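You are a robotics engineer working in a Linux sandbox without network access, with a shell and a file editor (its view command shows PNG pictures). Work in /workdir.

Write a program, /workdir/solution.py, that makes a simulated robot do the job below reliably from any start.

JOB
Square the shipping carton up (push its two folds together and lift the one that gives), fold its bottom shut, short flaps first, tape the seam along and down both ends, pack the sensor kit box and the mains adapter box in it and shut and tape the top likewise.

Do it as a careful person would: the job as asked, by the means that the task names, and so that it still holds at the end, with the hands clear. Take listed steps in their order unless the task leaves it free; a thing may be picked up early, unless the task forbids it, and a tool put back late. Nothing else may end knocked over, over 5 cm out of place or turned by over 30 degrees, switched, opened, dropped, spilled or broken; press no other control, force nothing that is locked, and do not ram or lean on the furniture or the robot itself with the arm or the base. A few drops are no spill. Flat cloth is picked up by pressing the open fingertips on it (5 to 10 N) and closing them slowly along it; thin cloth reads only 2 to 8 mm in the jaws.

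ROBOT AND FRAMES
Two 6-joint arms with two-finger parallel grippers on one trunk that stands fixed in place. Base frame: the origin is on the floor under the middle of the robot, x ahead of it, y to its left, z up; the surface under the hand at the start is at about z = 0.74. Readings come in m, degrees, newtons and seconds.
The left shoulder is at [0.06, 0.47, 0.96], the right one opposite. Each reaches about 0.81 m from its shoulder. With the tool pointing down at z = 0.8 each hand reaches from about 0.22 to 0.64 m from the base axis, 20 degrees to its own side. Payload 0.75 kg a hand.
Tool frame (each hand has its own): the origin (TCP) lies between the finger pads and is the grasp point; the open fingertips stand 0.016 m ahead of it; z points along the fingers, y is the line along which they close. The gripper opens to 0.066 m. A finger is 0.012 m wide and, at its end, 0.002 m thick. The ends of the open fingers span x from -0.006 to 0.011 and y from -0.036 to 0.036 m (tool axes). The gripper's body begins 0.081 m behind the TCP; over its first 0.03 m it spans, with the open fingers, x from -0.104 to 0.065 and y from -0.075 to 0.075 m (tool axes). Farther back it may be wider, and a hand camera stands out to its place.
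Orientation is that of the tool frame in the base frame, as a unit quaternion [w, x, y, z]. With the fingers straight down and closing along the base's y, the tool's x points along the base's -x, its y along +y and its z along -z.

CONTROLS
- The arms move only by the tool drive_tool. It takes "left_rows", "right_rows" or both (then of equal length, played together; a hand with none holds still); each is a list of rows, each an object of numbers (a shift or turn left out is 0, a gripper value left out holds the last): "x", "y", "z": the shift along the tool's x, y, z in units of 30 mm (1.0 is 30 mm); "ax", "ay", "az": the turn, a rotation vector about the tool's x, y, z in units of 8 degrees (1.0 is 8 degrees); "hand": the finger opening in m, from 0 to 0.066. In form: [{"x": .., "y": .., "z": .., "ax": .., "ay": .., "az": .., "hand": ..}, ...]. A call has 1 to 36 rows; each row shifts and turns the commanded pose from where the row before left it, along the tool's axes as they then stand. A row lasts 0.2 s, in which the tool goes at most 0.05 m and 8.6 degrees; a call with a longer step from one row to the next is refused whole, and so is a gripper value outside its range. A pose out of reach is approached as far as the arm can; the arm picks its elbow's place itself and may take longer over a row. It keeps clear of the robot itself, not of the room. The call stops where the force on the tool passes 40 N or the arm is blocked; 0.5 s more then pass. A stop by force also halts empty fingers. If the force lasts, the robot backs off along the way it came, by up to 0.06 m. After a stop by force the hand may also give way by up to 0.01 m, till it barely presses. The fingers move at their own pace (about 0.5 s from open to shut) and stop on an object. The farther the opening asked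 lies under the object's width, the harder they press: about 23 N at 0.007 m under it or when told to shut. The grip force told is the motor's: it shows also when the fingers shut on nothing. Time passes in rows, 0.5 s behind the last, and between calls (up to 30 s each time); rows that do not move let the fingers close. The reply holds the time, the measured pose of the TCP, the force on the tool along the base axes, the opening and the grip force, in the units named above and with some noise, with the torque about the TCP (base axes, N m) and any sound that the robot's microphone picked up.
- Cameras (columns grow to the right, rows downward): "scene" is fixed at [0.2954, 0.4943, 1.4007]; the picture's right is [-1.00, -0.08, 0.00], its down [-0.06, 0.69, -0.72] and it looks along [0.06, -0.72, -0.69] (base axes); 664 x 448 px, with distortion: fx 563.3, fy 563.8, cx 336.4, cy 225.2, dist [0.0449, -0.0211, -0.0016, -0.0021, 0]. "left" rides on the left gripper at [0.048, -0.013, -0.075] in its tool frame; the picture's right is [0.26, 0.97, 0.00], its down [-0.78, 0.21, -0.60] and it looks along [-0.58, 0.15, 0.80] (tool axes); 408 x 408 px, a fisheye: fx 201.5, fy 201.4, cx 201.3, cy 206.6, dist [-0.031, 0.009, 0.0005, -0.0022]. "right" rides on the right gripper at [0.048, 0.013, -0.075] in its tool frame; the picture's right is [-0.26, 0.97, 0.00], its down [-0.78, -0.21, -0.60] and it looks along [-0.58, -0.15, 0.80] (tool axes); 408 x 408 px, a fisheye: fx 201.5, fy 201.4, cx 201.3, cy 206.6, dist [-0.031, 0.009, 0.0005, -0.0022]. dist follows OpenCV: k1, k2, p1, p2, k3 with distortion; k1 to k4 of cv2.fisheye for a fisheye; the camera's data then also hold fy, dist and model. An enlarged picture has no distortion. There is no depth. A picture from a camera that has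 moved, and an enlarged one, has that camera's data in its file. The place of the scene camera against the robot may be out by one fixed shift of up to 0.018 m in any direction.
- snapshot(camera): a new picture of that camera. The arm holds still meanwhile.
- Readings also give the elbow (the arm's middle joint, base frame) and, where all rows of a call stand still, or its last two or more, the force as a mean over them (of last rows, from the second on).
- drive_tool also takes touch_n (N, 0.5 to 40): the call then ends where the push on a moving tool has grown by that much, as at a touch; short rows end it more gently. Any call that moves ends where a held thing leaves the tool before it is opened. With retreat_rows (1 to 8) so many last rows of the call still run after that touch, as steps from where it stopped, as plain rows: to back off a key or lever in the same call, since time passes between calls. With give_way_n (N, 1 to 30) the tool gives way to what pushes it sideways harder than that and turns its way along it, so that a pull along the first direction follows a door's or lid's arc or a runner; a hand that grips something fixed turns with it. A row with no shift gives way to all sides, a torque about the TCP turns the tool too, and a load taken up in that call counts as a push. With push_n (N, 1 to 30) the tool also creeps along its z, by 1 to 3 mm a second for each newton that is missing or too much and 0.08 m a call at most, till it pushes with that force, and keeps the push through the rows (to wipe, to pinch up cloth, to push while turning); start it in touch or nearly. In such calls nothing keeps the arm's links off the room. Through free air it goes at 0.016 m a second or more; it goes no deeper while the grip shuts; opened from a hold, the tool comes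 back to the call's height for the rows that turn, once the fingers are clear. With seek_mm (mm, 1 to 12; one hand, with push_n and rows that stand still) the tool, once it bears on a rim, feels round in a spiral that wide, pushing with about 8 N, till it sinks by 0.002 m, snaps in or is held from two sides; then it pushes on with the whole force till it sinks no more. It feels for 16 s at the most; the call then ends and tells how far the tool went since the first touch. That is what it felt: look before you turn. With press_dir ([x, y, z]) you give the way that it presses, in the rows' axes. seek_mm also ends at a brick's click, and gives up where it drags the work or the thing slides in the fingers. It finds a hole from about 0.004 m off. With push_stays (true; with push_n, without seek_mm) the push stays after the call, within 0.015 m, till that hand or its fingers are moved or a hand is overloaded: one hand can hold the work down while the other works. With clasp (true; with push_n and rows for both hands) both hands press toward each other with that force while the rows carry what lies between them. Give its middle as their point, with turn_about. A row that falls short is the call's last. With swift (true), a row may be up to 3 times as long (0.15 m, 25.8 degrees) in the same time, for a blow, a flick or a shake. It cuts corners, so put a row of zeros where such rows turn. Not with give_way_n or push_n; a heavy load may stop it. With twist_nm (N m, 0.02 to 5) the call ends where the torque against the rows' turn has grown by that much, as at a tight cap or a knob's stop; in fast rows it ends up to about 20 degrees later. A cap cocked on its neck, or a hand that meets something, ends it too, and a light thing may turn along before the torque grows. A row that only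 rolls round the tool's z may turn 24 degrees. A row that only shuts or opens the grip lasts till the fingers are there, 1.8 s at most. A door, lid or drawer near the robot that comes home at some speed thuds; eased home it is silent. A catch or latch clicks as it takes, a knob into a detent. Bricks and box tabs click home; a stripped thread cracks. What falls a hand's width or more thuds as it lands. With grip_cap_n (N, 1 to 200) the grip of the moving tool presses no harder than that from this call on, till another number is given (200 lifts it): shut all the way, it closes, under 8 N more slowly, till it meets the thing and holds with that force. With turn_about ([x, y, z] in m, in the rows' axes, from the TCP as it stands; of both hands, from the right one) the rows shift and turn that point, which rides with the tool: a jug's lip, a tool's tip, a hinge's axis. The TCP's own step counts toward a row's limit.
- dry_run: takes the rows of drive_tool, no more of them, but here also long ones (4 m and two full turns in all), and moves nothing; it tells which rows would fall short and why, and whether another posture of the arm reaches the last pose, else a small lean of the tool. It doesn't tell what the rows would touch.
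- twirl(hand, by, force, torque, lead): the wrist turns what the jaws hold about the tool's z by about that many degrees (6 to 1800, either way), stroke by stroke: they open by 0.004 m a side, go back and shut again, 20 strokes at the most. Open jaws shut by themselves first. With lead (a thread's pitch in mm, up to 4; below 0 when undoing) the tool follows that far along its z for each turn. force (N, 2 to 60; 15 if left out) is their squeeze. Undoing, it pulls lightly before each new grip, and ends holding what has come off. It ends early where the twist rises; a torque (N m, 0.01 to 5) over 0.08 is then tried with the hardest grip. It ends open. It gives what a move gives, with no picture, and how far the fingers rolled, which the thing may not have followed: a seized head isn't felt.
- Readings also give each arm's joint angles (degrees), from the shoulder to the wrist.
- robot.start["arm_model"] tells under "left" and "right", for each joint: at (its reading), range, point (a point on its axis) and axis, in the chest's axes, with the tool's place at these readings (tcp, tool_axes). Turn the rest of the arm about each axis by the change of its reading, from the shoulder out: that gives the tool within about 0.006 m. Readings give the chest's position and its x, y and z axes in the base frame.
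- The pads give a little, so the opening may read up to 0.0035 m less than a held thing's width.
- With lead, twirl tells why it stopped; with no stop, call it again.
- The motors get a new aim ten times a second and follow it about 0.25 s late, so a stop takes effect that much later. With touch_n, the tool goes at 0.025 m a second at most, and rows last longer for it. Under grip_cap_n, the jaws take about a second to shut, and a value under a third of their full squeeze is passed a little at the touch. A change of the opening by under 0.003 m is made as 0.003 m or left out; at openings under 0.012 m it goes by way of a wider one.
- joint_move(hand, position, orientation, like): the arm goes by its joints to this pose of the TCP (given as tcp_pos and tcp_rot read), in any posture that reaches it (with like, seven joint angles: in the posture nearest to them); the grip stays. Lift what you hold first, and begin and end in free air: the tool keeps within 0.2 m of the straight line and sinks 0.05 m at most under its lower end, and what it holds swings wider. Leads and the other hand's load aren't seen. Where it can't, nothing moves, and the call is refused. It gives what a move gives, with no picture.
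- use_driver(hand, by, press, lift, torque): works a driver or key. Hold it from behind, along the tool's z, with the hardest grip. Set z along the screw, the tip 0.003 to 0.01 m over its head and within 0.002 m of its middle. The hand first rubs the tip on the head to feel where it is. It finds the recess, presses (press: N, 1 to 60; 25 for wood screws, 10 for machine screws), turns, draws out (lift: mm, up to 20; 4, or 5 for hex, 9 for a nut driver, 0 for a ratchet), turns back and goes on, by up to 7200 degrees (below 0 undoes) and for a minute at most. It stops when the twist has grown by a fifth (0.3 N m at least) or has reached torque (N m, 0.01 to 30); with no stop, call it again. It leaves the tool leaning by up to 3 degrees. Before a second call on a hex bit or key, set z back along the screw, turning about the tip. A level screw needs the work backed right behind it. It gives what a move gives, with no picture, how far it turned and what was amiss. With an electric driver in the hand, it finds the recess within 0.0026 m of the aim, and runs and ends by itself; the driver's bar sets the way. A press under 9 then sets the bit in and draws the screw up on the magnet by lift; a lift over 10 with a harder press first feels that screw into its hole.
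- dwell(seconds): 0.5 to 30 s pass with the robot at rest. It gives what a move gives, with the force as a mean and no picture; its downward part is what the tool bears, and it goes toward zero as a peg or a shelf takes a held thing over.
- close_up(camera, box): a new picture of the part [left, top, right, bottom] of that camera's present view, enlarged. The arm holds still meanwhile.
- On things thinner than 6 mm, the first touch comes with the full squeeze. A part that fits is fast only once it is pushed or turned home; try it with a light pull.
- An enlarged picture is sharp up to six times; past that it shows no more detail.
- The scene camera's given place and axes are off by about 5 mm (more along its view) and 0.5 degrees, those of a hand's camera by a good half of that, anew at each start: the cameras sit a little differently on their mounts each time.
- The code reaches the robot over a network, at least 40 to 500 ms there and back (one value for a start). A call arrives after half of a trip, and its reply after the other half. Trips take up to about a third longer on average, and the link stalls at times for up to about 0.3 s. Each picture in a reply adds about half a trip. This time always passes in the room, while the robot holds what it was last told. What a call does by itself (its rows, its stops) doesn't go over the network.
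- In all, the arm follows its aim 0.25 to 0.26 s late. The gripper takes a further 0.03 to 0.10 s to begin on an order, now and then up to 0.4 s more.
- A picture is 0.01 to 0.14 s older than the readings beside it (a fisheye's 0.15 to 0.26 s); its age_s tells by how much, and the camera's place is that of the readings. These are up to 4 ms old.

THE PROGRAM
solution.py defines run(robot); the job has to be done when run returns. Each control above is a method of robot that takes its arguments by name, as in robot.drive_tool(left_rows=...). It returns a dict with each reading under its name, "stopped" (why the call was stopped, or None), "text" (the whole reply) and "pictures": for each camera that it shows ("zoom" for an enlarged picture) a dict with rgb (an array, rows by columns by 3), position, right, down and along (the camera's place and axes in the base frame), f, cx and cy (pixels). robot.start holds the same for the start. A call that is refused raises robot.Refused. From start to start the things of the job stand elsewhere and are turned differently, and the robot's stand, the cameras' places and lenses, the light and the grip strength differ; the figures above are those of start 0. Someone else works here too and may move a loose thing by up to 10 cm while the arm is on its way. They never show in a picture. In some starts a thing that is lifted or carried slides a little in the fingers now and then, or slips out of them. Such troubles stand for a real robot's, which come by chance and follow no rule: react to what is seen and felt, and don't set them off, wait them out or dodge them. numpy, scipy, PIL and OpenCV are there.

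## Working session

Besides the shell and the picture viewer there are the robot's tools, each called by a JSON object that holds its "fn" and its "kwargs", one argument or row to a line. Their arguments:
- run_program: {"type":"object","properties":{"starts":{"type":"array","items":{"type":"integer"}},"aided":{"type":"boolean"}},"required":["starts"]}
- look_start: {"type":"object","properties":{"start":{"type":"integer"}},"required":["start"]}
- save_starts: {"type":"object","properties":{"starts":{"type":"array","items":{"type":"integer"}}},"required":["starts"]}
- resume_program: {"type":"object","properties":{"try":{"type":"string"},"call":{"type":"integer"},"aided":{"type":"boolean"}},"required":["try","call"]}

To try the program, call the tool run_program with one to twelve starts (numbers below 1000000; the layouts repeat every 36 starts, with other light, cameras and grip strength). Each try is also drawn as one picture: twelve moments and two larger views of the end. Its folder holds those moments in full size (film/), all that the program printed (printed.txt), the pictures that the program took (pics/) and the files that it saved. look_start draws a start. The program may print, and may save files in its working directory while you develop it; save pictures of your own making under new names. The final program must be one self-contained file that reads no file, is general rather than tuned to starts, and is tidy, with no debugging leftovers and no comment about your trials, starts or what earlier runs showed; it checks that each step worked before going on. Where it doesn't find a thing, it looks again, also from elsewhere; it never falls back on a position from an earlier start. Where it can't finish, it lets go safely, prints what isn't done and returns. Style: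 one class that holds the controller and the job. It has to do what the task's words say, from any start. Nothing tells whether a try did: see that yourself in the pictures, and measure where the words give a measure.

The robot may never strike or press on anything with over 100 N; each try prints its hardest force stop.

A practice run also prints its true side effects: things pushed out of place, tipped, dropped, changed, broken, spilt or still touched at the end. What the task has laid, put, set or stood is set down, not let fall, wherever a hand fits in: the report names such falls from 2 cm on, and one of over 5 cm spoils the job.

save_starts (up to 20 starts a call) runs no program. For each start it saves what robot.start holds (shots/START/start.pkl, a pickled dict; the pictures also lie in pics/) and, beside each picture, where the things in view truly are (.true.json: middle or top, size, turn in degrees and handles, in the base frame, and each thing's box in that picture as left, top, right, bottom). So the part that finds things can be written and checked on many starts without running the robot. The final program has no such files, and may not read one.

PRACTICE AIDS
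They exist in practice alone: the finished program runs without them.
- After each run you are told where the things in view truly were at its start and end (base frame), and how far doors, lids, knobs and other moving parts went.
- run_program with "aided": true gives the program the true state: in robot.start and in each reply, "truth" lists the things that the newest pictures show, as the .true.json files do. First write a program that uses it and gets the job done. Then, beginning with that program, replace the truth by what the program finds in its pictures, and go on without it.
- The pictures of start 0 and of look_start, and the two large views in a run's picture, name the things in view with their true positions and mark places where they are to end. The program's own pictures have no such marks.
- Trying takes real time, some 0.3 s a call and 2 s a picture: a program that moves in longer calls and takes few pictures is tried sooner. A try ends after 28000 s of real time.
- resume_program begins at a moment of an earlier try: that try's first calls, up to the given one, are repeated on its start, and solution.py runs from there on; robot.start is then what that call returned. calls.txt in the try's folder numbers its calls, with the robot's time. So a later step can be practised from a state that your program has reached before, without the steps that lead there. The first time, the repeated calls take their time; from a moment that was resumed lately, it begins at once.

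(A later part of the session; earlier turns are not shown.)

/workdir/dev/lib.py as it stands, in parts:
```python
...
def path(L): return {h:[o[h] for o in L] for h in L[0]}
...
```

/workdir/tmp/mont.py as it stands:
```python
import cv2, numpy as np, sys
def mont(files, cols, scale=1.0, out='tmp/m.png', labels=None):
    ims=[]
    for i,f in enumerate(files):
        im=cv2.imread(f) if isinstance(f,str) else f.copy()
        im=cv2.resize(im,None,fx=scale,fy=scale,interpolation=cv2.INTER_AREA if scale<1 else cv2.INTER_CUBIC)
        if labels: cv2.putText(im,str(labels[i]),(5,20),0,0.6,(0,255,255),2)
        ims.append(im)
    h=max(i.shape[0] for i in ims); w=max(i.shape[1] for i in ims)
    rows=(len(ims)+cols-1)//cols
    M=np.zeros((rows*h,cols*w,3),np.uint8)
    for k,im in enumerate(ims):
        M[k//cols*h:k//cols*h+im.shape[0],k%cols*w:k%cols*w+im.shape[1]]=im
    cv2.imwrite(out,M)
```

{"fn": "run_program", "kwargs": {
  "starts": [36,38,40,42,44,46,48,50,52,54,56,60],
  "aided": true
}}

```text
start 36: the program ran to its end; ended at 7 s after 7 calls; force stops 0; side effects: none; picture: runs/058_start36/film.png
truly, at the start (base frame, m): shipping carton middle [0.322, -0.133, 0.742], turned -80.0 degrees; sensor kit box middle [0.477, 0.026, 0.76], turned 50.0 degrees; shipping carton inside top [0.278, -0.141, 0.818], turned -80.0 degrees; mains adapter box middle [0.329, 0.071, 0.76], turned -134.0 degrees; blue patch plug middle [0.422, 0.148, 0.746], turned -90.0 degrees; blue patch lead middle [0.313, 0.172, 0.743]; blue patch plug middle [0.422, 0.196, 0.746], turned -90.0 degrees; shipping carton left top flap middle [0.401, -0.089, 0.748], turned to 0.0 degrees (shut 90.0, open 0.0); shipping carton left wall middle [0.317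, -0.104, 0.748], turned to 2.0 degrees (shut 90.0, open 0.0); shipping carton back top flap middle [0.435, -0.266, 0.751], turned to 0.0 degrees (shut 90.0, open 0.0); shipping carton back wall middle [0.348, -0.281, 0.751], turned to 178.0 degrees (shut 90.0, open 0.0); black patch plug middle [0.422, 0.252, 0.746], turned -90.0 degrees; shipping carton front top flap middle [0.41, -0.118, 0.742], turned to 0.0 degrees (shut 90.0, open 0.0); black patch lead middle [0.313, 0.276, 0.743]; shipping carton left bottom flap middle [0.233, -0.118, 0.748], turned to 0.0 degrees (shut 90.0, open 0.0); shipping carton back bottom flap middle [0.26, -0.296, 0.751], turned to 0.0 degrees (shut 90.0, open 0.0)
truly, at the end (base frame, m): shipping carton middle [0.322, -0.133, 0.742], turned -80.0 degrees; sensor kit box middle [0.477, 0.026, 0.76], turned 50.0 degrees; shipping carton inside top [0.278, -0.141, 0.818], turned -80.0 degrees; mains adapter box middle [0.329, 0.071, 0.76], turned -134.0 degrees; shipping carton back wall middle [0.348, -0.281, 0.751], turned to 178.0 degrees (shut 90.0, open 0.0); blue patch plug middle [0.422, 0.148, 0.746], turned -90.0 degrees; shipping carton back top flap middle [0.435, -0.266, 0.751], turned to 0.0 degrees (shut 90.0, open 0.0); blue patch lead middle [0.313, 0.172, 0.743]; shipping carton back bottom flap middle [0.26, -0.296, 0.751], turned to 0.0 degrees (shut 90.0, open 0.0); blue patch plug middle [0.422, 0.196, 0.746], turned -90.0 degrees; black patch plug middle [0.422, 0.252, 0.746], turned -90.0 degrees; black patch lead middle [0.313, 0.276, 0.743]; black patch plug middle [0.422, 0.3, 0.746], turned -90.0 degrees; shipping carton front top flap middle [0.41, -0.118, 0.742], turned to 0.0 degrees (shut 90.0,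 open 0.0); shipping carton left wall middle [0.317, -0.104, 0.748], turned to 2.0 degrees (shut 90.0, open 0.0); shipping carton front bottom flap middle [0.235, -0.148, 0.742], turned to 0.0 degrees (shut 90.0, open 0.0)
truly, parts that move: shipping carton left top flap turns from 90 (shut) to 0 (open) degrees: 0 at the start, 0 to 0 on the way, 0 at the end; shipping carton left wall turns from 90 (shut) to 0 (open) degrees: 2 at the start, 2 to 2 on the way, 2 at the end; shipping carton back top flap turns from 90 (shut) to 0 (open) degrees: 0 at the start, 0 to 0 on the way, 0 at the end; shipping carton back wall turns from 90 (shut) to 0 (open) degrees: 178 at the start, 178 to 178 on the way, 178 at the end; shipping carton front top flap turns from 90 (shut) to 0 (open) degrees: 0 at the start, 0 to 0 on the way, 0 at the end; shipping carton left bottom flap turns from 90 (shut) to 0 (open) degrees: 0 at the start, 0 to 0 on the way, 0 at the end; shipping carton back bottom flap turns from 90 (shut) to 0 (open) degrees: 0 at the start, 0 to 0 on the way, 0 at the end; shipping carton front bottom flap turns from 90 (shut) to 0 (open) degrees: 0 at the start, 0 to 0 on the way, 0 at the end
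ERR KeyError('right wall')

start 38: the program ran to its end; ended at 8 s after 7 calls; force stops 0; side effects: none; picture: runs/058_start38/film.png
truly, at the start (base frame, m): shipping carton middle [0.431, -0.063, 0.742], turned -93.0 degrees; sensor kit box middle [0.597, 0.17, 0.76], turned -23.0 degrees; shipping carton inside top [0.387, -0.061, 0.818], turned -93.0 degrees; mains adapter box middle [0.41, 0.118, 0.76], turned -165.0 degrees; shipping carton left bottom flap middle [0.348, -0.029, 0.748], turned to 0.0 degrees (shut 90.0, open 0.0); shipping carton front bottom flap middle [0.343, -0.059, 0.742], turned to 0.0 degrees (shut 90.0, open 0.0); burnt power module middle [0.341, 0.89, 0.749], turned -84.0 degrees; shipping carton back bottom flap middle [0.336, -0.209, 0.751], turned to 0.0 degrees (shut 90.0, open 0.0); shipping carton left wall middle [0.433, -0.033, 0.748], turned to 2.0 degrees (shut 90.0, open 0.0); shipping carton back wall middle [0.425, -0.213, 0.751], turned to 178.0 degrees (shut 90.0, open 0.0); long thumb nut middle [0.34, 1.006, 0.797], turned -90.0 degrees; green patch plug middle [0.422, 0.504, 0.746], turned -90.0 degrees; green patch lead middle [0.313, 0.48, 0.743]; shipping carton left top flap middle [0.517, -0.037, 0.748], turned to 0.0 degrees (shut 90.0, open 0.0); shipping carton front top flap middle [0.52, -0.067, 0.742], turned to 0.0 degrees (shut 90.0, open 0.0); shipping carton back top flap middle [0.514, -0.217, 0.751], turned to 0.0 degrees (shut 90.0, open 0.0)
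truly, at the end (base frame, m): shipping carton middle [0.431, -0.063, 0.742], turned -93.0 degrees; sensor kit box middle [0.597, 0.17, 0.76], turned -23.0 degrees; shipping carton inside top [0.387, -0.061, 0.818], turned -93.0 degrees; mains adapter box middle [0.41, 0.118, 0.76], turned -165.0 degrees; shipping carton back bottom flap middle [0.336, -0.209, 0.751], turned to 0.0 degrees (shut 90.0, open 0.0); shipping carton back wall middle [0.425, -0.213, 0.751], turned to 178.0 degrees (shut 90.0, open 0.0); blue patch plug middle [0.422, 0.248, 0.746], turned -90.0 degrees; red tape gun middle [0.434, -0.464, 0.769], turned 14.0 degrees; blue patch lead middle [0.313, 0.272, 0.743]; blue patch plug middle [0.422, 0.296, 0.746], turned -90.0 degrees; shipping carton back top flap middle [0.514, -0.217, 0.751], turned to 0.0 degrees (shut 90.0, open 0.0); shipping carton left bottom flap middle [0.348, -0.029, 0.748], turned to 0.0 degrees (shut 90.0, open 0.0); shipping carton left wall middle [0.433, -0.033, 0.748], turned to 2.0 degrees (shut 90.0, open 0.0); shipping carton front bottom flap middle [0.343, -0.059, 0.742], turned to 0.0 degrees (shut 90.0, open 0.0); black patch plug middle [0.422, 0.352, 0.746], turned -90.0 degrees; shipping carton left top flap middle [0.517, -0.037, 0.748], turned to 0.0 degrees (shut 90.0, open 0.0)
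truly, parts that move: shipping carton left bottom flap turns from 90 (shut) to 0 (open) degrees: 0 at the start, 0 to 0 on the way, 0 at the end; shipping carton front bottom flap turns from 90 (shut) to 0 (open) degrees: 0 at the start, 0 to 0 on the way, 0 at the end; shipping carton back bottom flap turns from 90 (shut) to 0 (open) degrees: 0 at the start, 0 to 0 on the way, 0 at the end; shipping carton left wall turns from 90 (shut) to 0 (open) degrees: 2 at the start, 2 to 2 on the way, 2 at the end; shipping carton back wall turns from 90 (shut) to 0 (open) degrees: 178 at the start, 178 to 178 on the way, 178 at the end; shipping carton left top flap turns from 90 (shut) to 0 (open) degrees: 0 at the start, 0 to 0 on the way, 0 at the end; shipping carton front top flap turns from 90 (shut) to 0 (open) degrees: 0 at the start, 0 to 0 on the way, 0 at the end; shipping carton back top flap turns from 90 (shut) to 0 (open) degrees: 0 at the start, 0 to 0 on the way, 0 at the end
ERR KeyError('right wall')

start 40: the program ran to its end; ended at 4 s after 6 calls; force stops 0; side effects: none; picture: runs/058_start40/film.png
truly, at the start (base frame, m): shipping carton middle [0.423, -0.112, 0.742], turned -53.0 degrees; sensor kit box middle [0.372, 0.152, 0.76], turned 2.0 degrees; shipping carton inside top [0.387, -0.138, 0.818], turned -53.0 degrees; mains adapter box middle [0.318, 0.075, 0.76], turned 9.0 degrees; shipping carton left bottom flap middle [0.337, -0.138, 0.748], turned to 0.0 degrees (shut 90.0, open 0.0); shipping carton front bottom flap middle [0.352, -0.165, 0.742], turned to 0.0 degrees (shut 90.0, open 0.0); shipping carton left wall middle [0.405, -0.087, 0.748], turned to 2.0 degrees (shut 90.0, open 0.0); shipping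 carton back bottom flap middle [0.441, -0.285, 0.751], turned to 0.0 degrees (shut 90.0, open 0.0); shipping carton back wall middle [0.512, -0.232, 0.751], turned to 178.0 degrees (shut 90.0, open 0.0); shipping carton left top flap middle [0.473, -0.037, 0.748], turned to 0.0 degrees (shut 90.0, open 0.0); blue patch lead middle [0.363, 0.222, 0.743]; shipping carton front top flap middle [0.494, -0.059, 0.742], turned to 0.0 degrees (shut 90.0, open 0.0); blue patch plug middle [0.472, 0.198, 0.746], turned -90.0 degrees; shipping carton back top flap middle [0.584, -0.179, 0.751], turned to 0.0 degrees (shut 90.0, open 0.0); blue patch plug middle [0.472, 0.246, 0.746], turned -90.0 degrees; black patch lead middle [0.363, 0.326, 0.743]
truly, at the end (base frame, m): shipping carton middle [0.423, -0.112, 0.742], turned -53.0 degrees; sensor kit box middle [0.372, 0.152, 0.76], turned 2.0 degrees; shipping carton inside top [0.387, -0.138, 0.818], turned -53.0 degrees; mains adapter box middle [0.318, 0.075, 0.76], turned 9.0 degrees; shipping carton back bottom flap middle [0.441, -0.285, 0.751], turned to 0.0 degrees (shut 90.0, open 0.0); blue patch lead middle [0.363, 0.222, 0.743]; blue patch plug middle [0.472, 0.198, 0.746], turned -90.0 degrees; shipping carton front bottom flap middle [0.352, -0.165, 0.742], turned to 0.0 degrees (shut 90.0, open 0.0); shipping carton left bottom flap middle [0.337, -0.138, 0.748], turned to 0.0 degrees (shut 90.0, open 0.0); blue patch plug middle [0.472, 0.246, 0.746], turned -90.0 degrees; shipping carton back wall middle [0.512, -0.232, 0.751], turned to 178.0 degrees (shut 90.0, open 0.0); black patch lead middle [0.363, 0.326, 0.743]; black patch plug middle [0.472, 0.302, 0.746], turned -90.0 degrees; shipping carton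 left top flap middle [0.473, -0.037, 0.748], turned to 0.0 degrees (shut 90.0, open 0.0); shipping carton left wall middle [0.405, -0.087, 0.748], turned to 2.0 degrees (shut 90.0, open 0.0); red tape gun middle [0.499, -0.5, 0.769], turned 17.0 degrees
truly, parts that move: shipping carton left bottom flap turns from 90 (shut) to 0 (open) degrees: 0 at the start, 0 to 0 on the way, 0 at the end; shipping carton front bottom flap turns from 90 (shut) to 0 (open) degrees: 0 at the start, 0 to 0 on the way, 0 at the end; shipping carton left wall turns from 90 (shut) to 0 (open) degrees: 2 at the start, 2 to 2 on the way, 2 at the end; shipping carton back bottom flap turns from 90 (shut) to 0 (open) degrees: 0 at the start, 0 to 0 on the way, 0 at the end; shipping carton back wall turns from 90 (shut) to 0 (open) degrees: 178 at the start, 178 to 178 on the way, 178 at the end; shipping carton left top flap turns from 90 (shut) to 0 (open) degrees: 0 at the start, 0 to 0 on the way, 0 at the end; shipping carton front top flap turns from 90 (shut) to 0 (open) degrees: 0 at the start, 0 to 0 on the way, 0 at the end; shipping carton back top flap turns from 90 (shut) to 0 (open) degrees: 0 at the start, 0 to 0 on the way, 0 at the end
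ERR KeyError('right wall')

start 42: the program ran to its end; ended at 58 s after 34 calls; force stops 0; side effects: none; picture: runs/058_start42/film.png
truly, at the start (base frame, m): shipping carton middle [0.375, -0.065, 0.742], turned -90.0 degrees; sensor kit box middle [0.6, 0.076, 0.76], turned 90.0 degrees; shipping carton inside top [0.331, -0.065, 0.818], turned -90.0 degrees; mains adapter box middle [0.329, 0.132, 0.76], turned 146.0 degrees; shipping carton back wall middle [0.375, -0.215, 0.751], turned to 178.0 degrees (shut 90.0, open 0.0); shipping carton back top flap middle [0.464, -0.215, 0.751], turned to 0.0 degrees (shut 90.0, open 0.0); shipping carton right wall middle [0.375, -0.245, 0.744], turned to 2.0 degrees (shut 90.0, open 0.0); shipping carton back bottom flap middle [0.287, -0.215, 0.751], turned to 0.0 degrees (shut 90.0, open 0.0); shipping carton right top flap middle [0.46, -0.245, 0.744], turned to -0.0 degrees (shut 90.0, open 0.0); shipping carton left wall middle [0.375, -0.035, 0.748], turned to 2.0 degrees (shut 90.0, open 0.0); shipping carton right bottom flap middle [0.291, -0.245, 0.744], turned to -0.0 degrees (shut 90.0, open 0.0); shipping carton front top flap middle [0.464, -0.065, 0.742], turned to 0.0 degrees (shut 90.0, open 0.0); shipping carton left top flap middle [0.46, -0.035, 0.748], turned to 0.0 degrees (shut 90.0, open 0.0); shipping carton front bottom flap middle [0.287, -0.065, 0.742], turned to 0.0 degrees (shut 90.0, open 0.0); shipping carton left bottom flap middle [0.291, -0.035, 0.748], turned to 0.0 degrees (shut 90.0, open 0.0); blue patch lead middle [0.313, 0.272, 0.743]
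truly, at the end (base frame, m): shipping carton middle [0.375, -0.065, 0.742], turned -90.0 degrees; sensor kit box middle [0.6, 0.076, 0.76], turned 90.0 degrees; shipping carton inside top [0.331, -0.065, 0.818], turned -90.0 degrees; mains adapter box middle [0.329, 0.132, 0.76], turned 146.0 degrees; shipping carton left wall middle [0.375, -0.035, 0.748], turned to 2.0 degrees (shut 90.0, open 0.0); shipping carton left top flap middle [0.46, -0.035, 0.748], turned to 0.0 degrees (shut 90.0, open 0.0); shipping carton left bottom flap middle [0.291, -0.035, 0.748], turned to 0.0 degrees (shut 90.0, open 0.0); shipping carton front top flap middle [0.464, -0.065, 0.742], turned to 0.0 degrees (shut 90.0, open 0.0); shipping carton front bottom flap middle [0.287, -0.065, 0.742], turned to 0.0 degrees (shut 90.0, open 0.0); shipping carton back wall middle [0.375, -0.215, 0.751], turned to 178.0 degrees (shut 90.0, open 0.0); shipping carton back top flap middle [0.464, -0.215, 0.751], turned to 0.0 degrees (shut 90.0, open 0.0); shipping carton back bottom flap middle [0.287, -0.215, 0.751], turned to 0.0 degrees (shut 90.0, open 0.0); shipping carton right wall middle [0.375, -0.245, 0.744], turned to 2.0 degrees (shut 90.0, open 0.0); shipping carton right bottom flap middle [0.291, -0.245, 0.744], turned to -0.0 degrees (shut 90.0, open 0.0); blue patch plug middle [0.422, 0.248, 0.746], turned -90.0 degrees; red tape gun middle [0.434, -0.455, 0.769], turned 8.0 degrees
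truly, parts that move: shipping carton back wall turns from 90 (shut) to 0 (open) degrees: 178 at the start, 178 to 178 on the way, 178 at the end; shipping carton back top flap turns from 90 (shut) to 0 (open) degrees: 0 at the start, 0 to 0 on the way, 0 at the end; shipping carton right wall turns from 90 (shut) to 0 (open) degrees: 2 at the start, 2 to 2 on the way, 2 at the end; shipping carton back bottom flap turns from 90 (shut) to 0 (open) degrees: 0 at the start, 0 to 0 on the way, 0 at the end; shipping carton right top flap turns from 90 (shut) to 0 (open) degrees: -0 at the start, -0 to -0 on the way, -0 at the end; shipping carton left wall turns from 90 (shut) to 0 (open) degrees: 2 at the start, 2 to 2 on the way, 2 at the end; shipping carton right bottom flap turns from 90 (shut) to 0 (open) degrees: -0 at the start, -0 to -0 on the way, -0 at the end; shipping carton front top flap turns from 90 (shut) to 0 (open) degrees: 0 at the start, 0 to 0 on the way, 0 at the end
far sensor kit box
pack left the left hand can't reach

start 44: the program ran to its end; ended at 5 s after 7 calls; force stops 0; side effects: none; picture: runs/058_start44/film.png
truly, at the start (base frame, m): shipping carton middle [0.301, -0.06, 0.742], turned -86.0 degrees; sensor kit box middle [0.557, 0.033, 0.76], turned 124.0 degrees; shipping carton inside top [0.256, -0.063, 0.818], turned -86.0 degrees; mains adapter box middle [0.351, 0.135, 0.76], turned 126.0 degrees; blue patch plug middle [0.422, 0.248, 0.746], turned -90.0 degrees; shipping carton back wall middle [0.31, -0.21, 0.751], turned to 178.0 degrees (shut 90.0, open 0.0); shipping carton left wall middle [0.299, -0.03, 0.748], turned to 2.0 degrees (shut 90.0, open 0.0); shipping carton back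 top flap middle [0.399, -0.204, 0.751], turned to 0.0 degrees (shut 90.0, open 0.0); shipping carton front top flap middle [0.389, -0.055, 0.742], turned to 0.0 degrees (shut 90.0, open 0.0); blue patch lead middle [0.313, 0.272, 0.743]; blue patch plug middle [0.422, 0.296, 0.746], turned -90.0 degrees; shipping carton left top flap middle [0.384, -0.025, 0.748], turned to 0.0 degrees (shut 90.0, open 0.0); shipping carton back bottom flap middle [0.222, -0.216, 0.751], turned to 0.0 degrees (shut 90.0, open 0.0); shipping carton front bottom flap middle [0.212, -0.066, 0.742], turned to 0.0 degrees (shut 90.0, open 0.0); shipping carton left bottom flap middle [0.214, -0.036, 0.748], turned to 0.0 degrees (shut 90.0, open 0.0); black patch plug middle [0.422, 0.352, 0.746], turned -90.0 degrees
truly, at the end (base frame, m): shipping carton middle [0.301, -0.06, 0.742], turned -86.0 degrees; sensor kit box middle [0.557, 0.033, 0.76], turned 124.0 degrees; shipping carton inside top [0.256, -0.063, 0.818], turned -86.0 degrees; mains adapter box middle [0.351, 0.135, 0.76], turned 126.0 degrees; shipping carton back wall middle [0.31, -0.21, 0.751], turned to 178.0 degrees (shut 90.0, open 0.0); shipping carton back top flap middle [0.399, -0.204, 0.751], turned to 0.0 degrees (shut 90.0, open 0.0); blue patch plug middle [0.422, 0.248, 0.746], turned -90.0 degrees; red tape gun middle [0.445, -0.442, 0.769], turned 10.0 degrees; blue patch lead middle [0.313, 0.272, 0.743]; shipping carton back bottom flap middle [0.222, -0.216, 0.751], turned to 0.0 degrees (shut 90.0, open 0.0); blue patch plug middle [0.422, 0.296, 0.746], turned -90.0 degrees; shipping carton left top flap middle [0.384, -0.025, 0.748], turned to 0.0 degrees (shut 90.0, open 0.0); shipping carton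 left wall middle [0.299, -0.03, 0.748], turned to 2.0 degrees (shut 90.0, open 0.0); shipping carton front top flap middle [0.389, -0.055, 0.742], turned to 0.0 degrees (shut 90.0, open 0.0); black patch plug middle [0.422, 0.352, 0.746], turned -90.0 degrees; shipping carton left bottom flap middle [0.214, -0.036, 0.748], turned to 0.0 degrees (shut 90.0, open 0.0)
truly, parts that move: shipping carton back wall turns from 90 (shut) to 0 (open) degrees: 178 at the start, 178 to 178 on the way, 178 at the end; shipping carton left wall turns from 90 (shut) to 0 (open) degrees: 2 at the start, 2 to 2 on the way, 2 at the end; shipping carton back top flap turns from 90 (shut) to 0 (open) degrees: 0 at the start, 0 to 0 on the way, 0 at the end; shipping carton front top flap turns from 90 (shut) to 0 (open) degrees: 0 at the start, 0 to 0 on the way, 0 at the end; shipping carton left top flap turns from 90 (shut) to 0 (open) degrees: 0 at the start, 0 to 0 on the way, 0 at the end; shipping carton back bottom flap turns from 90 (shut) to 0 (open) degrees: 0 at the start, 0 to 0 on the way, 0 at the end; shipping carton front bottom flap turns from 90 (shut) to 0 (open) degrees: 0 at the start, 0 to 0 on the way, 0 at the end; shipping carton left bottom flap turns from 90 (shut) to 0 (open) degrees: 0 at the start, 0 to 0 on the way, 0 at the end
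ERR KeyError('right wall')

start 46: the program ran to its end; ended at 8 s after 7 calls; force stops 0; side effects: none; picture: runs/058_start46/film.png
truly, at the start (base frame, m): shipping carton middle [0.462, -0.032, 0.742], turned -83.0 degrees; sensor kit box middle [0.616, 0.174, 0.76], turned 36.0 degrees; shipping carton inside top [0.418, -0.037, 0.818], turned -83.0 degrees; mains adapter box middle [0.454, 0.146, 0.76], turned 169.0 degrees; shipping carton left bottom flap middle [0.375, -0.012, 0.748], turned to 0.0 degrees (shut 90.0, open 0.0); shipping carton front bottom flap middle [0.374, -0.042, 0.742], turned to 0.0 degrees (shut 90.0, open 0.0); shipping carton back bottom flap middle [0.392, -0.191, 0.751], turned to 0.0 degrees (shut 90.0, open 0.0); shipping carton left wall middle [0.459, -0.002, 0.748], turned to 2.0 degrees (shut 90.0, open 0.0); shipping carton back wall middle [0.48, -0.181, 0.751], turned to 178.0 degrees (shut 90.0, open 0.0); burnt power module middle [0.391, 0.94, 0.749], turned -84.0 degrees; green patch lead middle [0.363, 0.53, 0.743]; shipping carton left top flap middle [0.543, 0.008, 0.748], turned to 0.0 degrees (shut 90.0, open 0.0); shipping carton front top flap middle [0.551, -0.022, 0.742], turned to 0.0 degrees (shut 90.0, open 0.0); shipping carton back top flap middle [0.568, -0.171, 0.751], turned to 0.0 degrees (shut 90.0, open 0.0); long thumb nut middle [0.39, 1.056, 0.797], turned -90.0 degrees; green patch plug middle [0.472, 0.506, 0.746], turned -90.0 degrees
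truly, at the end (base frame, m): shipping carton middle [0.462, -0.032, 0.742], turned -83.0 degrees; sensor kit box middle [0.616, 0.174, 0.76], turned 36.0 degrees; shipping carton inside top [0.418, -0.037, 0.818], turned -83.0 degrees; mains adapter box middle [0.454, 0.146, 0.76], turned 169.0 degrees; shipping carton back bottom flap middle [0.392, -0.191, 0.751], turned to 0.0 degrees (shut 90.0, open 0.0); red tape gun middle [0.492, -0.351, 0.769], turned 8.0 degrees; shipping carton left bottom flap middle [0.375, -0.012, 0.748], turned to 0.0 degrees (shut 90.0, open 0.0); shipping carton back wall middle [0.48, -0.181, 0.751], turned to 178.0 degrees (shut 90.0, open 0.0); shipping carton left wall middle [0.459, -0.002, 0.748], turned to 2.0 degrees (shut 90.0, open 0.0); shipping carton front bottom flap middle [0.374, -0.042, 0.742], turned to 0.0 degrees (shut 90.0, open 0.0); blue patch lead middle [0.363, 0.322, 0.743]; blue patch plug middle [0.472, 0.298, 0.746], turned -90.0 degrees; shipping carton left top flap middle [0.543, 0.008, 0.748], turned to 0.0 degrees (shut 90.0, open 0.0); blue patch plug middle [0.472, 0.346, 0.746], turned -90.0 degrees; shipping carton back top flap middle [0.568, -0.171, 0.751], turned to 0.0 degrees (shut 90.0, open 0.0); shipping carton front top flap middle [0.551, -0.022, 0.742], turned to 0.0 degrees (shut 90.0, open 0.0)
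truly, parts that move: shipping carton left bottom flap turns from 90 (shut) to 0 (open) degrees: 0 at the start, 0 to 0 on the way, 0 at the end; shipping carton front bottom flap turns from 90 (shut) to 0 (open) degrees: 0 at the start, 0 to 0 on the way, 0 at the end; shipping carton back bottom flap turns from 90 (shut) to 0 (open) degrees: 0 at the start, 0 to 0 on the way, 0 at the end; shipping carton left wall turns from 90 (shut) to 0 (open) degrees: 2 at the start, 2 to 2 on the way, 2 at the end; shipping carton back wall turns from 90 (shut) to 0 (open) degrees: 178 at the start, 178 to 178 on the way, 178 at the end; shipping carton left top flap turns from 90 (shut) to 0 (open) degrees: 0 at the start, 0 to 0 on the way, 0 at the end; shipping carton front top flap turns from 90 (shut) to 0 (open) degrees: 0 at the start, 0 to 0 on the way, 0 at the end; shipping carton back top flap turns from 90 (shut) to 0 (open) degrees: 0 at the start, 0 to 0 on the way, 0 at the end
ERR KeyError('right wall')

start 48: the program ran to its end; ended at 76 s after 42 calls; force stops 0; side effects: none; picture: runs/058_start48/film.png
truly, at the start (base frame, m): sensor kit box middle [0.672, 0.113, 0.76], turned 12.0 degrees; shipping carton inside top [0.33, -0.111, 0.818], turned -76.0 degrees; mains adapter box middle [0.447, 0.099, 0.76], turned 166.0 degrees; shipping carton back wall middle [0.409, -0.246, 0.751], turned to 178.0 degrees (shut 90.0, open 0.0); shipping carton right wall middle [0.416, -0.276, 0.744], turned to 2.0 degrees (shut 90.0, open 0.0); shipping carton back top flap middle [0.495, -0.225, 0.751], turned to 0.0 degrees (shut 90.0, open 0.0); shipping carton back bottom flap middle [0.323, -0.268, 0.751], turned to 0.0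 degrees (shut 90.0, open 0.0); shipping carton right top flap middle [0.499, -0.255, 0.744], turned to -0.0 degrees (shut 90.0, open 0.0); shipping carton right bottom flap middle [0.334, -0.296, 0.744], turned to -0.0 degrees (shut 90.0, open 0.0); shipping carton left wall middle [0.366, -0.072, 0.748], turned to 2.0 degrees (shut 90.0, open 0.0); shipping carton front top flap middle [0.459, -0.08, 0.742], turned to 0.0 degrees (shut 90.0, open 0.0); shipping carton front bottom flap middle [0.287, -0.122, 0.742], turned to 0.0 degrees (shut 90.0, open 0.0); shipping carton left top flap middle [0.448, -0.051, 0.748], turned to 0.0 degrees (shut 90.0, open 0.0); shipping carton left bottom flap middle [0.283, -0.092, 0.748], turned to 0.0 degrees (shut 90.0, open 0.0); burnt power module middle [0.341, 0.89, 0.749], turned -84.0 degrees; green patch plug middle [0.422, 0.504, 0.746], turned -90.0 degrees
truly, at the end (base frame, m): shipping carton middle [0.373, -0.101, 0.742], turned -76.0 degrees; sensor kit box middle [0.672, 0.113, 0.76], turned 12.0 degrees; shipping carton inside top [0.33, -0.111, 0.818], turned -76.0 degrees; mains adapter box middle [0.447, 0.099, 0.76], turned 166.0 degrees; shipping carton left wall middle [0.366, -0.072, 0.748], turned to 2.0 degrees (shut 90.0, open 0.0); shipping carton left top flap middle [0.448, -0.051, 0.748], turned to 0.0 degrees (shut 90.0, open 0.0); shipping carton front top flap middle [0.459, -0.08, 0.742], turned to 0.0 degrees (shut 90.0, open 0.0); shipping carton left bottom flap middle [0.283, -0.092, 0.748], turned to 0.0 degrees (shut 90.0, open 0.0); shipping carton front bottom flap middle [0.287, -0.122, 0.742], turned to 0.0 degrees (shut 90.0, open 0.0); shipping carton back wall middle [0.409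, -0.246, 0.751], turned to 178.0 degrees (shut 90.0, open 0.0); shipping carton back top flap middle [0.495, -0.225, 0.751], turned to 0.0 degrees (shut 90.0, open 0.0); shipping carton back bottom flap middle [0.323, -0.268, 0.751], turned to 0.0 degrees (shut 90.0, open 0.0); shipping carton right wall middle [0.416, -0.276, 0.744], turned to 2.0 degrees (shut 90.0, open 0.0); shipping carton right top flap middle [0.499, -0.255, 0.744], turned to -0.0 degrees (shut 90.0, open 0.0); shipping carton right bottom flap middle [0.334, -0.296, 0.744], turned to -0.0 degrees (shut 90.0, open 0.0); red tape gun middle [0.433, -0.479, 0.769], turned 2.0 degrees
truly, parts that move: shipping carton back wall turns from 90 (shut) to 0 (open) degrees: 178 at the start, 178 to 178 on the way, 178 at the end; shipping carton right wall turns from 90 (shut) to 0 (open) degrees: 2 at the start, 2 to 2 on the way, 2 at the end; shipping carton back top flap turns from 90 (shut) to 0 (open) degrees: 0 at the start, 0 to 0 on the way, 0 at the end; shipping carton back bottom flap turns from 90 (shut) to 0 (open) degrees: 0 at the start, 0 to 0 on the way, 0 at the end; shipping carton right top flap turns from 90 (shut) to 0 (open) degrees: -0 at the start, -0 to -0 on the way, -0 at the end; shipping carton right bottom flap turns from 90 (shut) to 0 (open) degrees: -0 at the start, -0 to -0 on the way, -0 at the end; shipping carton left wall turns from 90 (shut) to 0 (open) degrees: 2 at the start, 2 to 2 on the way, 2 at the end; shipping carton front top flap turns from 90 (shut) to 0 (open) degrees: 0 at the start, 0 to 0 on the way, 0 at the end
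far sensor kit box
pack left the left hand can't reach

start 50: the program ran to its end; ended at 48 s after 30 calls; force stops 0; side effects: none; picture: runs/058_start50/film.png
truly, at the start (base frame, m): shipping carton middle [0.412, -0.133, 0.742], turned -82.0 degrees; sensor kit box middle [0.562, 0.086, 0.76], turned -118.0 degrees; shipping carton inside top [0.367, -0.139, 0.818], turned -82.0 degrees; mains adapter box middle [0.357, 0.054, 0.76], turned -177.0 degrees; shipping carton back wall middle [0.433, -0.281, 0.751], turned to 178.0 degrees (shut 90.0, open 0.0); shipping carton right wall middle [0.437, -0.311, 0.744], turned to 2.0 degrees (shut 90.0, open 0.0); shipping carton back top flap middle [0.521, -0.269, 0.751], turned to 0.0 degrees (shut 90.0, open 0.0); blue patch lead middle [0.363, 0.222, 0.743]; shipping carton back bottom flap middle [0.345, -0.293, 0.751], turned to 0.0 degrees (shut 90.0, open 0.0); shipping carton right top flap middle [0.521, -0.299, 0.744], turned to -0.0 degrees (shut 90.0, open 0.0); shipping carton right bottom flap middle [0.353, -0.323, 0.744], turned to -0.0 degrees (shut 90.0, open 0.0); blue patch plug middle [0.472, 0.198, 0.746], turned -90.0 degrees; blue patch plug middle [0.472, 0.246, 0.746], turned -90.0 degrees; shipping carton front top flap middle [0.5, -0.12, 0.742], turned to 0.0 degrees (shut 90.0, open 0.0); shipping carton left wall middle [0.407, -0.103, 0.748], turned to 2.0 degrees (shut 90.0, open 0.0); shipping carton front bottom flap middle [0.324, -0.145, 0.742], turned to 0.0 degrees (shut 90.0, open 0.0)
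truly, at the end (base frame, m): shipping carton middle [0.412, -0.133, 0.742], turned -82.0 degrees; sensor kit box middle [0.562, 0.086, 0.76], turned -118.0 degrees; shipping carton inside top [0.367, -0.139, 0.818], turned -82.0 degrees; mains adapter box middle [0.357, 0.054, 0.76], turned -177.0 degrees; shipping carton left wall middle [0.407, -0.103, 0.748], turned to 2.0 degrees (shut 90.0, open 0.0); shipping carton left top flap middle [0.492, -0.091, 0.748], turned to 0.0 degrees (shut 90.0, open 0.0); shipping carton front top flap middle [0.5, -0.12, 0.742], turned to 0.0 degrees (shut 90.0, open 0.0); shipping carton left bottom flap middle [0.323, -0.115, 0.748], turned to 0.0 degrees (shut 90.0, open 0.0); shipping carton front bottom flap middle [0.324, -0.145, 0.742], turned to 0.0 degrees (shut 90.0, open 0.0); shipping carton back wall middle [0.433, -0.281, 0.751], turned to 178.0 degrees (shut 90.0, open 0.0); shipping carton back top flap middle [0.521, -0.269, 0.751], turned to 0.0 degrees (shut 90.0, open 0.0); shipping carton back bottom flap middle [0.345, -0.293, 0.751], turned to 0.0 degrees (shut 90.0, open 0.0); shipping carton right wall middle [0.437, -0.311, 0.744], turned to 2.0 degrees (shut 90.0, open 0.0); shipping carton right top flap middle [0.521, -0.299, 0.744], turned to -0.0 degrees (shut 90.0, open 0.0); shipping carton right bottom flap middle [0.353, -0.323, 0.744], turned to -0.0 degrees (shut 90.0, open 0.0); blue patch plug middle [0.472, 0.198, 0.746], turned -90.0 degrees
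truly, parts that move: shipping carton back wall turns from 90 (shut) to 0 (open) degrees: 178 at the start, 178 to 178 on the way, 178 at the end; shipping carton right wall turns from 90 (shut) to 0 (open) degrees: 2 at the start, 2 to 2 on the way, 2 at the end; shipping carton back top flap turns from 90 (shut) to 0 (open) degrees: 0 at the start, 0 to 0 on the way, 0 at the end; shipping carton back bottom flap turns from 90 (shut) to 0 (open) degrees: 0 at the start, 0 to 0 on the way, 0 at the end; shipping carton right top flap turns from 90 (shut) to 0 (open) degrees: -0 at the start, -0 to -0 on the way, -0 at the end; shipping carton right bottom flap turns from 90 (shut) to 0 (open) degrees: -0 at the start, -0 to -0 on the way, -0 at the end; shipping carton front top flap turns from 90 (shut) to 0 (open) degrees: 0 at the start, 0 to 0 on the way, 0 at the end; shipping carton left wall turns from 90 (shut) to 0 (open) degrees: 2 at the start, 2 to 2 on the way, 2 at the end
far sensor kit box
pack left the left hand can't reach

start 52: the program ran to its end; ended at 70 s after 38 calls; force stops 0; side effects: none; picture: runs/058_start52/film.png
truly, at the start (base frame, m): sensor kit box middle [0.533, 0.071, 0.76], turned 166.0 degrees; shipping carton inside top [0.318, -0.033, 0.818], turned -108.0 degrees; mains adapter box middle [0.556, 0.17, 0.76], turned -99.0 degrees; shipping carton back top flap middle [0.399, -0.217, 0.751], turned to 0.0 degrees (shut 90.0, open 0.0); shipping carton front top flap middle [0.445, -0.074, 0.742], turned to 0.0 degrees (shut 90.0, open 0.0); shipping carton left top flap middle [0.451, -0.044, 0.748], turned to 0.0 degrees (shut 90.0, open 0.0); shipping carton back wall middle [0.314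, -0.189, 0.751], turned to 178.0 degrees (shut 90.0, open 0.0); shipping carton left wall middle [0.37, -0.018, 0.748], turned to 2.0 degrees (shut 90.0, open 0.0); shipping carton right top flap middle [0.386, -0.244, 0.744], turned to -0.0 degrees (shut 90.0, open 0.0); shipping carton right wall middle [0.305, -0.218, 0.744], turned to 2.0 degrees (shut 90.0, open 0.0); shipping carton back bottom flap middle [0.23, -0.162, 0.751], turned to 0.0 degrees (shut 90.0, open 0.0); shipping carton front bottom flap middle [0.276, -0.019, 0.742], turned to 0.0 degrees (shut 90.0, open 0.0); shipping carton left bottom flap middle [0.289, 0.008, 0.748], turned to 0.0 degrees (shut 90.0, open 0.0); shipping carton right bottom flap middle [0.224, -0.192, 0.744], turned to -0.0 degrees (shut 90.0, open 0.0); blue patch plug middle [0.372, 0.248, 0.746], turned -90.0 degrees; blue patch lead middle [0.263, 0.272, 0.743]
truly, at the end (base frame, m): shipping carton middle [0.36, -0.047, 0.742], turned -108.0 degrees; sensor kit box middle [0.533, 0.071, 0.76], turned 166.0 degrees; shipping carton inside top [0.318, -0.033, 0.818], turned -108.0 degrees; mains adapter box middle [0.556, 0.17, 0.76], turned -99.0 degrees; shipping carton left bottom flap middle [0.289, 0.008, 0.748], turned to 0.0 degrees (shut 90.0, open 0.0); shipping carton left wall middle [0.37, -0.018, 0.748], turned to 2.0 degrees (shut 90.0, open 0.0); shipping carton front bottom flap middle [0.276, -0.019, 0.742], turned to 0.0 degrees (shut 90.0, open 0.0); shipping carton left top flap middle [0.451, -0.044, 0.748], turned to 0.0 degrees (shut 90.0, open 0.0); shipping carton front top flap middle [0.445, -0.074, 0.742], turned to 0.0 degrees (shut 90.0, open 0.0); shipping carton back wall middle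 [0.314, -0.189, 0.751], turned to 178.0 degrees (shut 90.0, open 0.0); shipping carton back bottom flap middle [0.23, -0.162, 0.751], turned to 0.0 degrees (shut 90.0, open 0.0); blue patch plug middle [0.372, 0.248, 0.746], turned -90.0 degrees; shipping carton right bottom flap middle [0.224, -0.192, 0.744], turned to -0.0 degrees (shut 90.0, open 0.0); shipping carton right wall middle [0.305, -0.218, 0.744], turned to 2.0 degrees (shut 90.0, open 0.0); shipping carton back top flap middle [0.399, -0.217, 0.751], turned to 0.0 degrees (shut 90.0, open 0.0); shipping carton right top flap middle [0.386, -0.244, 0.744], turned to -0.0 degrees (shut 90.0, open 0.0)
truly, parts that move: shipping carton back top flap turns from 90 (shut) to 0 (open) degrees: 0 at the start, 0 to 0 on the way, 0 at the end; shipping carton front top flap turns from 90 (shut) to 0 (open) degrees: 0 at the start, 0 to 0 on the way, 0 at the end; shipping carton left top flap turns from 90 (shut) to 0 (open) degrees: 0 at the start, 0 to 0 on the way, 0 at the end; shipping carton back wall turns from 90 (shut) to 0 (open) degrees: 178 at the start, 178 to 178 on the way, 178 at the end; shipping carton left wall turns from 90 (shut) to 0 (open) degrees: 2 at the start, 2 to 2 on the way, 2 at the end; shipping carton right top flap turns from 90 (shut) to 0 (open) degrees: -0 at the start, -0 to -0 on the way, -0 at the end; shipping carton right wall turns from 90 (shut) to 0 (open) degrees: 2 at the start, 2 to 2 on the way, 2 at the end; shipping carton back bottom flap turns from 90 (shut) to 0 (open) degrees: 0 at the start, 0 to 0 on the way, 0 at the end
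pack left the left hand can't reach

start 54: the program ran to its end; ended at 7 s after 8 calls; force stops 0; side effects: none; picture: runs/058_start54/film.png
truly, at the start (base frame, m): shipping carton middle [0.375, -0.165, 0.742], turned -90.0 degrees; sensor kit box middle [0.591, -0.046, 0.76], turned 163.0 degrees; shipping carton inside top [0.331, -0.165, 0.818], turned -90.0 degrees; mains adapter box middle [0.478, 0.074, 0.76], turned 139.0 degrees; shipping carton back wall middle [0.375, -0.315, 0.751], turned to 178.0 degrees (shut 90.0, open 0.0); shipping carton back top flap middle [0.464, -0.315, 0.751], turned to 0.0 degrees (shut 90.0, open 0.0); shipping carton back bottom flap middle [0.287, -0.315, 0.751], turned to 0.0 degrees (shut 90.0, open 0.0); shipping carton right bottom flap middle [0.291, -0.345, 0.744], turned to -0.0 degrees (shut 90.0, open 0.0); blue patch plug middle [0.422, 0.148, 0.746], turned -90.0 degrees; blue patch lead middle [0.313, 0.172, 0.743]; blue patch plug middle [0.422, 0.196, 0.746], turned -90.0 degrees; shipping carton front top flap middle [0.464, -0.165, 0.742], turned to 0.0 degrees (shut 90.0, open 0.0); shipping carton left wall middle [0.376, -0.135, 0.748], turned to 2.0 degrees (shut 90.0, open 0.0); shipping carton left top flap middle [0.46, -0.135, 0.748], turned to 0.0 degrees (shut 90.0, open 0.0); shipping carton front bottom flap middle [0.287, -0.165, 0.742], turned to 0.0 degrees (shut 90.0, open 0.0); red tape gun middle [0.434, -0.555, 0.769], turned 8.0 degrees
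truly, at the end (base frame, m): shipping carton middle [0.375, -0.165, 0.742], turned -90.0 degrees; sensor kit box middle [0.591, -0.046, 0.76], turned 163.0 degrees; shipping carton inside top [0.331, -0.165, 0.818], turned -90.0 degrees; mains adapter box middle [0.478, 0.074, 0.76], turned 139.0 degrees; shipping carton back wall middle [0.375, -0.315, 0.751], turned to 178.0 degrees (shut 90.0, open 0.0); shipping carton back bottom flap middle [0.287, -0.315, 0.751], turned to 0.0 degrees (shut 90.0, open 0.0); blue patch plug middle [0.422, 0.148, 0.746], turned -90.0 degrees; blue patch lead middle [0.313, 0.172, 0.743]; blue patch plug middle [0.422, 0.196, 0.746], turned -90.0 degrees; shipping carton right bottom flap middle [0.291, -0.345, 0.744], turned to -0.0 degrees (shut 90.0, open 0.0); shipping carton back top flap middle [0.464, -0.315, 0.751], turned to 0.0 degrees (shut 90.0, open 0.0); black patch plug middle [0.422, 0.252, 0.746], turned -90.0 degrees; black patch lead middle [0.313, 0.276, 0.743]; shipping carton front bottom flap middle [0.287, -0.165, 0.742], turned to 0.0 degrees (shut 90.0, open 0.0); shipping carton left wall middle [0.376, -0.135, 0.748], turned to 2.0 degrees (shut 90.0, open 0.0); black patch plug middle [0.422, 0.3, 0.746], turned -90.0 degrees
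truly, parts that move: shipping carton back wall turns from 90 (shut) to 0 (open) degrees: 178 at the start, 178 to 178 on the way, 178 at the end; shipping carton back top flap turns from 90 (shut) to 0 (open) degrees: 0 at the start, 0 to 0 on the way, 0 at the end; shipping carton back bottom flap turns from 90 (shut) to 0 (open) degrees: 0 at the start, 0 to 0 on the way, 0 at the end; shipping carton right bottom flap turns from 90 (shut) to 0 (open) degrees: -0 at the start, -0 to -0 on the way, -0 at the end; shipping carton front top flap turns from 90 (shut) to 0 (open) degrees: 0 at the start, 0 to 0 on the way, 0 at the end; shipping carton left wall turns from 90 (shut) to 0 (open) degrees: 2 at the start, 2 to 2 on the way, 2 at the end; shipping carton left top flap turns from 90 (shut) to 0 (open) degrees: 0 at the start, 0 to 0 on the way, 0 at the end; shipping carton front bottom flap turns from 90 (shut) to 0 (open) degrees: 0 at the start, 0 to 0 on the way, 0 at the end
ERR KeyError('right wall')

start 56: the program ran to its end; ended at 7 s after 7 calls; force stops 0; side effects: none; picture: runs/058_start56/film.png
truly, at the start (base frame, m): shipping carton middle [0.445, -0.134, 0.742], turned -93.0 degrees; sensor kit box middle [0.529, 0.039, 0.76], turned -173.0 degrees; shipping carton inside top [0.4, -0.131, 0.818], turned -93.0 degrees; mains adapter box middle [0.363, 0.081, 0.76], turned -167.0 degrees; shipping carton back bottom flap middle [0.347, -0.278, 0.751], turned to 0.0 degrees (shut 90.0, open 0.0); shipping carton back wall middle [0.436, -0.283, 0.751], turned to 178.0 degrees (shut 90.0, open 0.0); shipping carton back top flap middle [0.524, -0.289, 0.751], turned to 0.0 degrees (shut 90.0, open 0.0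); shipping carton front bottom flap middle [0.356, -0.128, 0.742], turned to 0.0 degrees (shut 90.0, open 0.0); shipping carton left bottom flap middle [0.362, -0.098, 0.748], turned to 0.0 degrees (shut 90.0, open 0.0); shipping carton left wall middle [0.447, -0.104, 0.748], turned to 2.0 degrees (shut 90.0, open 0.0); blue patch lead middle [0.313, 0.172, 0.743]; shipping carton front top flap middle [0.533, -0.139, 0.742], turned to 0.0 degrees (shut 90.0, open 0.0); blue patch plug middle [0.422, 0.148, 0.746], turned -90.0 degrees; shipping carton left top flap middle [0.531, -0.109, 0.748], turned to 0.0 degrees (shut 90.0, open 0.0); blue patch plug middle [0.422, 0.196, 0.746], turned -90.0 degrees; red tape gun middle [0.46, -0.514, 0.769], turned -7.0 degrees
truly, at the end (base frame, m): shipping carton middle [0.445, -0.134, 0.742], turned -93.0 degrees; sensor kit box middle [0.529, 0.039, 0.76], turned -173.0 degrees; shipping carton inside top [0.4, -0.131, 0.818], turned -93.0 degrees; mains adapter box middle [0.363, 0.081, 0.76], turned -167.0 degrees; shipping carton back bottom flap middle [0.347, -0.278, 0.751], turned to 0.0 degrees (shut 90.0, open 0.0); blue patch plug middle [0.422, 0.148, 0.746], turned -90.0 degrees; shipping carton back wall middle [0.436, -0.283, 0.751], turned to 178.0 degrees (shut 90.0, open 0.0); blue patch lead middle [0.313, 0.172, 0.743]; blue patch plug middle [0.422, 0.196, 0.746], turned -90.0 degrees; black patch plug middle [0.422, 0.252, 0.746], turned -90.0 degrees; black patch lead middle [0.313, 0.276, 0.743]; shipping carton back top flap middle [0.524, -0.289, 0.751], turned to 0.0 degrees (shut 90.0, open 0.0); black patch plug middle [0.422, 0.3, 0.746], turned -90.0 degrees; shipping carton front bottom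 flap middle [0.356, -0.128, 0.742], turned to 0.0 degrees (shut 90.0, open 0.0); shipping carton left bottom flap middle [0.362, -0.098, 0.748], turned to 0.0 degrees (shut 90.0, open 0.0); shipping carton left wall middle [0.447, -0.104, 0.748], turned to 2.0 degrees (shut 90.0, open 0.0)
truly, parts that move: shipping carton back bottom flap turns from 90 (shut) to 0 (open) degrees: 0 at the start, 0 to 0 on the way, 0 at the end; shipping carton back wall turns from 90 (shut) to 0 (open) degrees: 178 at the start, 178 to 178 on the way, 178 at the end; shipping carton back top flap turns from 90 (shut) to 0 (open) degrees: 0 at the start, 0 to 0 on the way, 0 at the end; shipping carton front bottom flap turns from 90 (shut) to 0 (open) degrees: 0 at the start, 0 to 0 on the way, 0 at the end; shipping carton left bottom flap turns from 90 (shut) to 0 (open) degrees: 0 at the start, 0 to 0 on the way, 0 at the end; shipping carton left wall turns from 90 (shut) to 0 (open) degrees: 2 at the start, 2 to 2 on the way, 2 at the end; shipping carton front top flap turns from 90 (shut) to 0 (open) degrees: 0 at the start, 0 to 0 on the way, 0 at the end; shipping carton left top flap turns from 90 (shut) to 0 (open) degrees: 0 at the start, 0 to 0 on the way, 0 at the end
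ERR KeyError('right wall')

start 60: the program ran to its end; ended at 4 s after 6 calls; force stops 0; side effects: none; picture: runs/058_start60/film.png
truly, at the start (base frame, m): sensor kit box middle [0.558, 0.184, 0.76], turned -6.0 degrees; shipping carton inside top [0.393, -0.137, 0.818], turned 10.0 degrees; mains adapter box middle [0.344, 0.107, 0.76], turned -163.0 degrees; red tape gun middle [0.438, -0.33, 0.769], turned 15.0 degrees; shipping carton left bottom flap middle [0.37, -0.181, 0.748], turned to 0.0 degrees (shut 90.0, open 0.0); shipping carton front bottom flap middle [0.401, -0.18, 0.742], turned to 0.0 degrees (shut 90.0, open 0.0); blue patch plug middle [0.422, 0.248, 0.746], turned -90.0 degrees; shipping carton left wall middle [0.356, -0.098, 0.748], turned to 2.0 degrees (shut 90.0, open 0.0); blue patch lead middle [0.313, 0.272, 0.743]; blue patch plug middle [0.422, 0.296, 0.746], turned -90.0 degrees; shipping carton back bottom flap middle [0.548, -0.155, 0.751], turned to 0.0 degrees (shut 90.0, open 0.0); black patch plug middle [0.422, 0.352, 0.746], turned -90.0 degrees; shipping carton back wall middle [0.534, -0.068, 0.751], turned to 178.0 degrees (shut 90.0, open 0.0); shipping carton left top flap middle [0.342, -0.014, 0.748], turned to 0.0 degrees (shut 90.0, open 0.0); black patch lead middle [0.313, 0.376, 0.743]; shipping carton front top flap middle [0.371, -0.005, 0.742], turned to 0.0 degrees (shut 90.0, open 0.0)
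truly, at the end (base frame, m): shipping carton middle [0.386, -0.093, 0.742], turned 10.0 degrees; sensor kit box middle [0.558, 0.184, 0.76], turned -6.0 degrees; shipping carton inside top [0.393, -0.137, 0.818], turned 10.0 degrees; mains adapter box middle [0.344, 0.107, 0.76], turned -163.0 degrees; red tape gun middle [0.438, -0.33, 0.769], turned 15.0 degrees; shipping carton left bottom flap middle [0.37, -0.181, 0.748], turned to 0.0 degrees (shut 90.0, open 0.0); blue patch plug middle [0.422, 0.248, 0.746], turned -90.0 degrees; shipping carton front bottom flap middle [0.401, -0.18, 0.742], turned to 0.0 degrees (shut 90.0, open 0.0); blue patch lead middle [0.313, 0.272, 0.743]; shipping carton left top flap middle [0.342, -0.014, 0.748], turned to 0.0 degrees (shut 90.0, open 0.0); blue patch plug middle [0.422, 0.296, 0.746], turned -90.0 degrees; shipping carton front top flap middle [0.371, -0.005, 0.742], turned to 0.0 degrees (shut 90.0, open 0.0); shipping carton back top flap middle [0.519, 0.02, 0.751], turned to 0.0 degrees (shut 90.0, open 0.0); shipping carton left wall middle [0.356, -0.098, 0.748], turned to 2.0 degrees (shut 90.0, open 0.0); black patch plug middle [0.422, 0.352, 0.746], turned -90.0 degrees; shipping carton back bottom flap middle [0.548, -0.155, 0.751], turned to 0.0 degrees (shut 90.0, open 0.0)
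truly, parts that move: shipping carton left bottom flap turns from 90 (shut) to 0 (open) degrees: 0 at the start, 0 to 0 on the way, 0 at the end; shipping carton front bottom flap turns from 90 (shut) to 0 (open) degrees: 0 at the start, 0 to 0 on the way, 0 at the end; shipping carton left wall turns from 90 (shut) to 0 (open) degrees: 2 at the start, 2 to 2 on the way, 2 at the end; shipping carton back bottom flap turns from 90 (shut) to 0 (open) degrees: 0 at the start, 0 to 0 on the way, 0 at the end; shipping carton back wall turns from 90 (shut) to 0 (open) degrees: 178 at the start, 178 to 178 on the way, 178 at the end; shipping carton left top flap turns from 90 (shut) to 0 (open) degrees: 0 at the start, 0 to 0 on the way, 0 at the end; shipping carton front top flap turns from 90 (shut) to 0 (open) degrees: 0 at the start, 0 to 0 on the way, 0 at the end; shipping carton back top flap turns from 90 (shut) to 0 (open) degrees: 0 at the start, 0 to 0 on the way, 0 at the end
ERR KeyError('right wall')
```

```bash
cd /workdir && mkdir -p data && for r in runs/058_*; do cp $r/shots.pkl data/a_${r##*start}.pkl; done; python3 - <<'E'
import sys,pickle; sys.path.insert(0,'tmp')
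from mont import mont
S=pickle.load(open('data/a_48.pkl','rb'))
mont([s['pic']['rgb'][:,:,::-1] for s in S],4,0.95,'tmp/m.png',[s['hand'][0]+' '+s['tag'] for s in S])
print(S[0]['pic'].keys())
E
```

```text
dict_keys(['position', 'right', 'down', 'along', 'f', 'cx', 'cy', 'fy', 'dist', 'model', 'age_s', 'rgb'])
```

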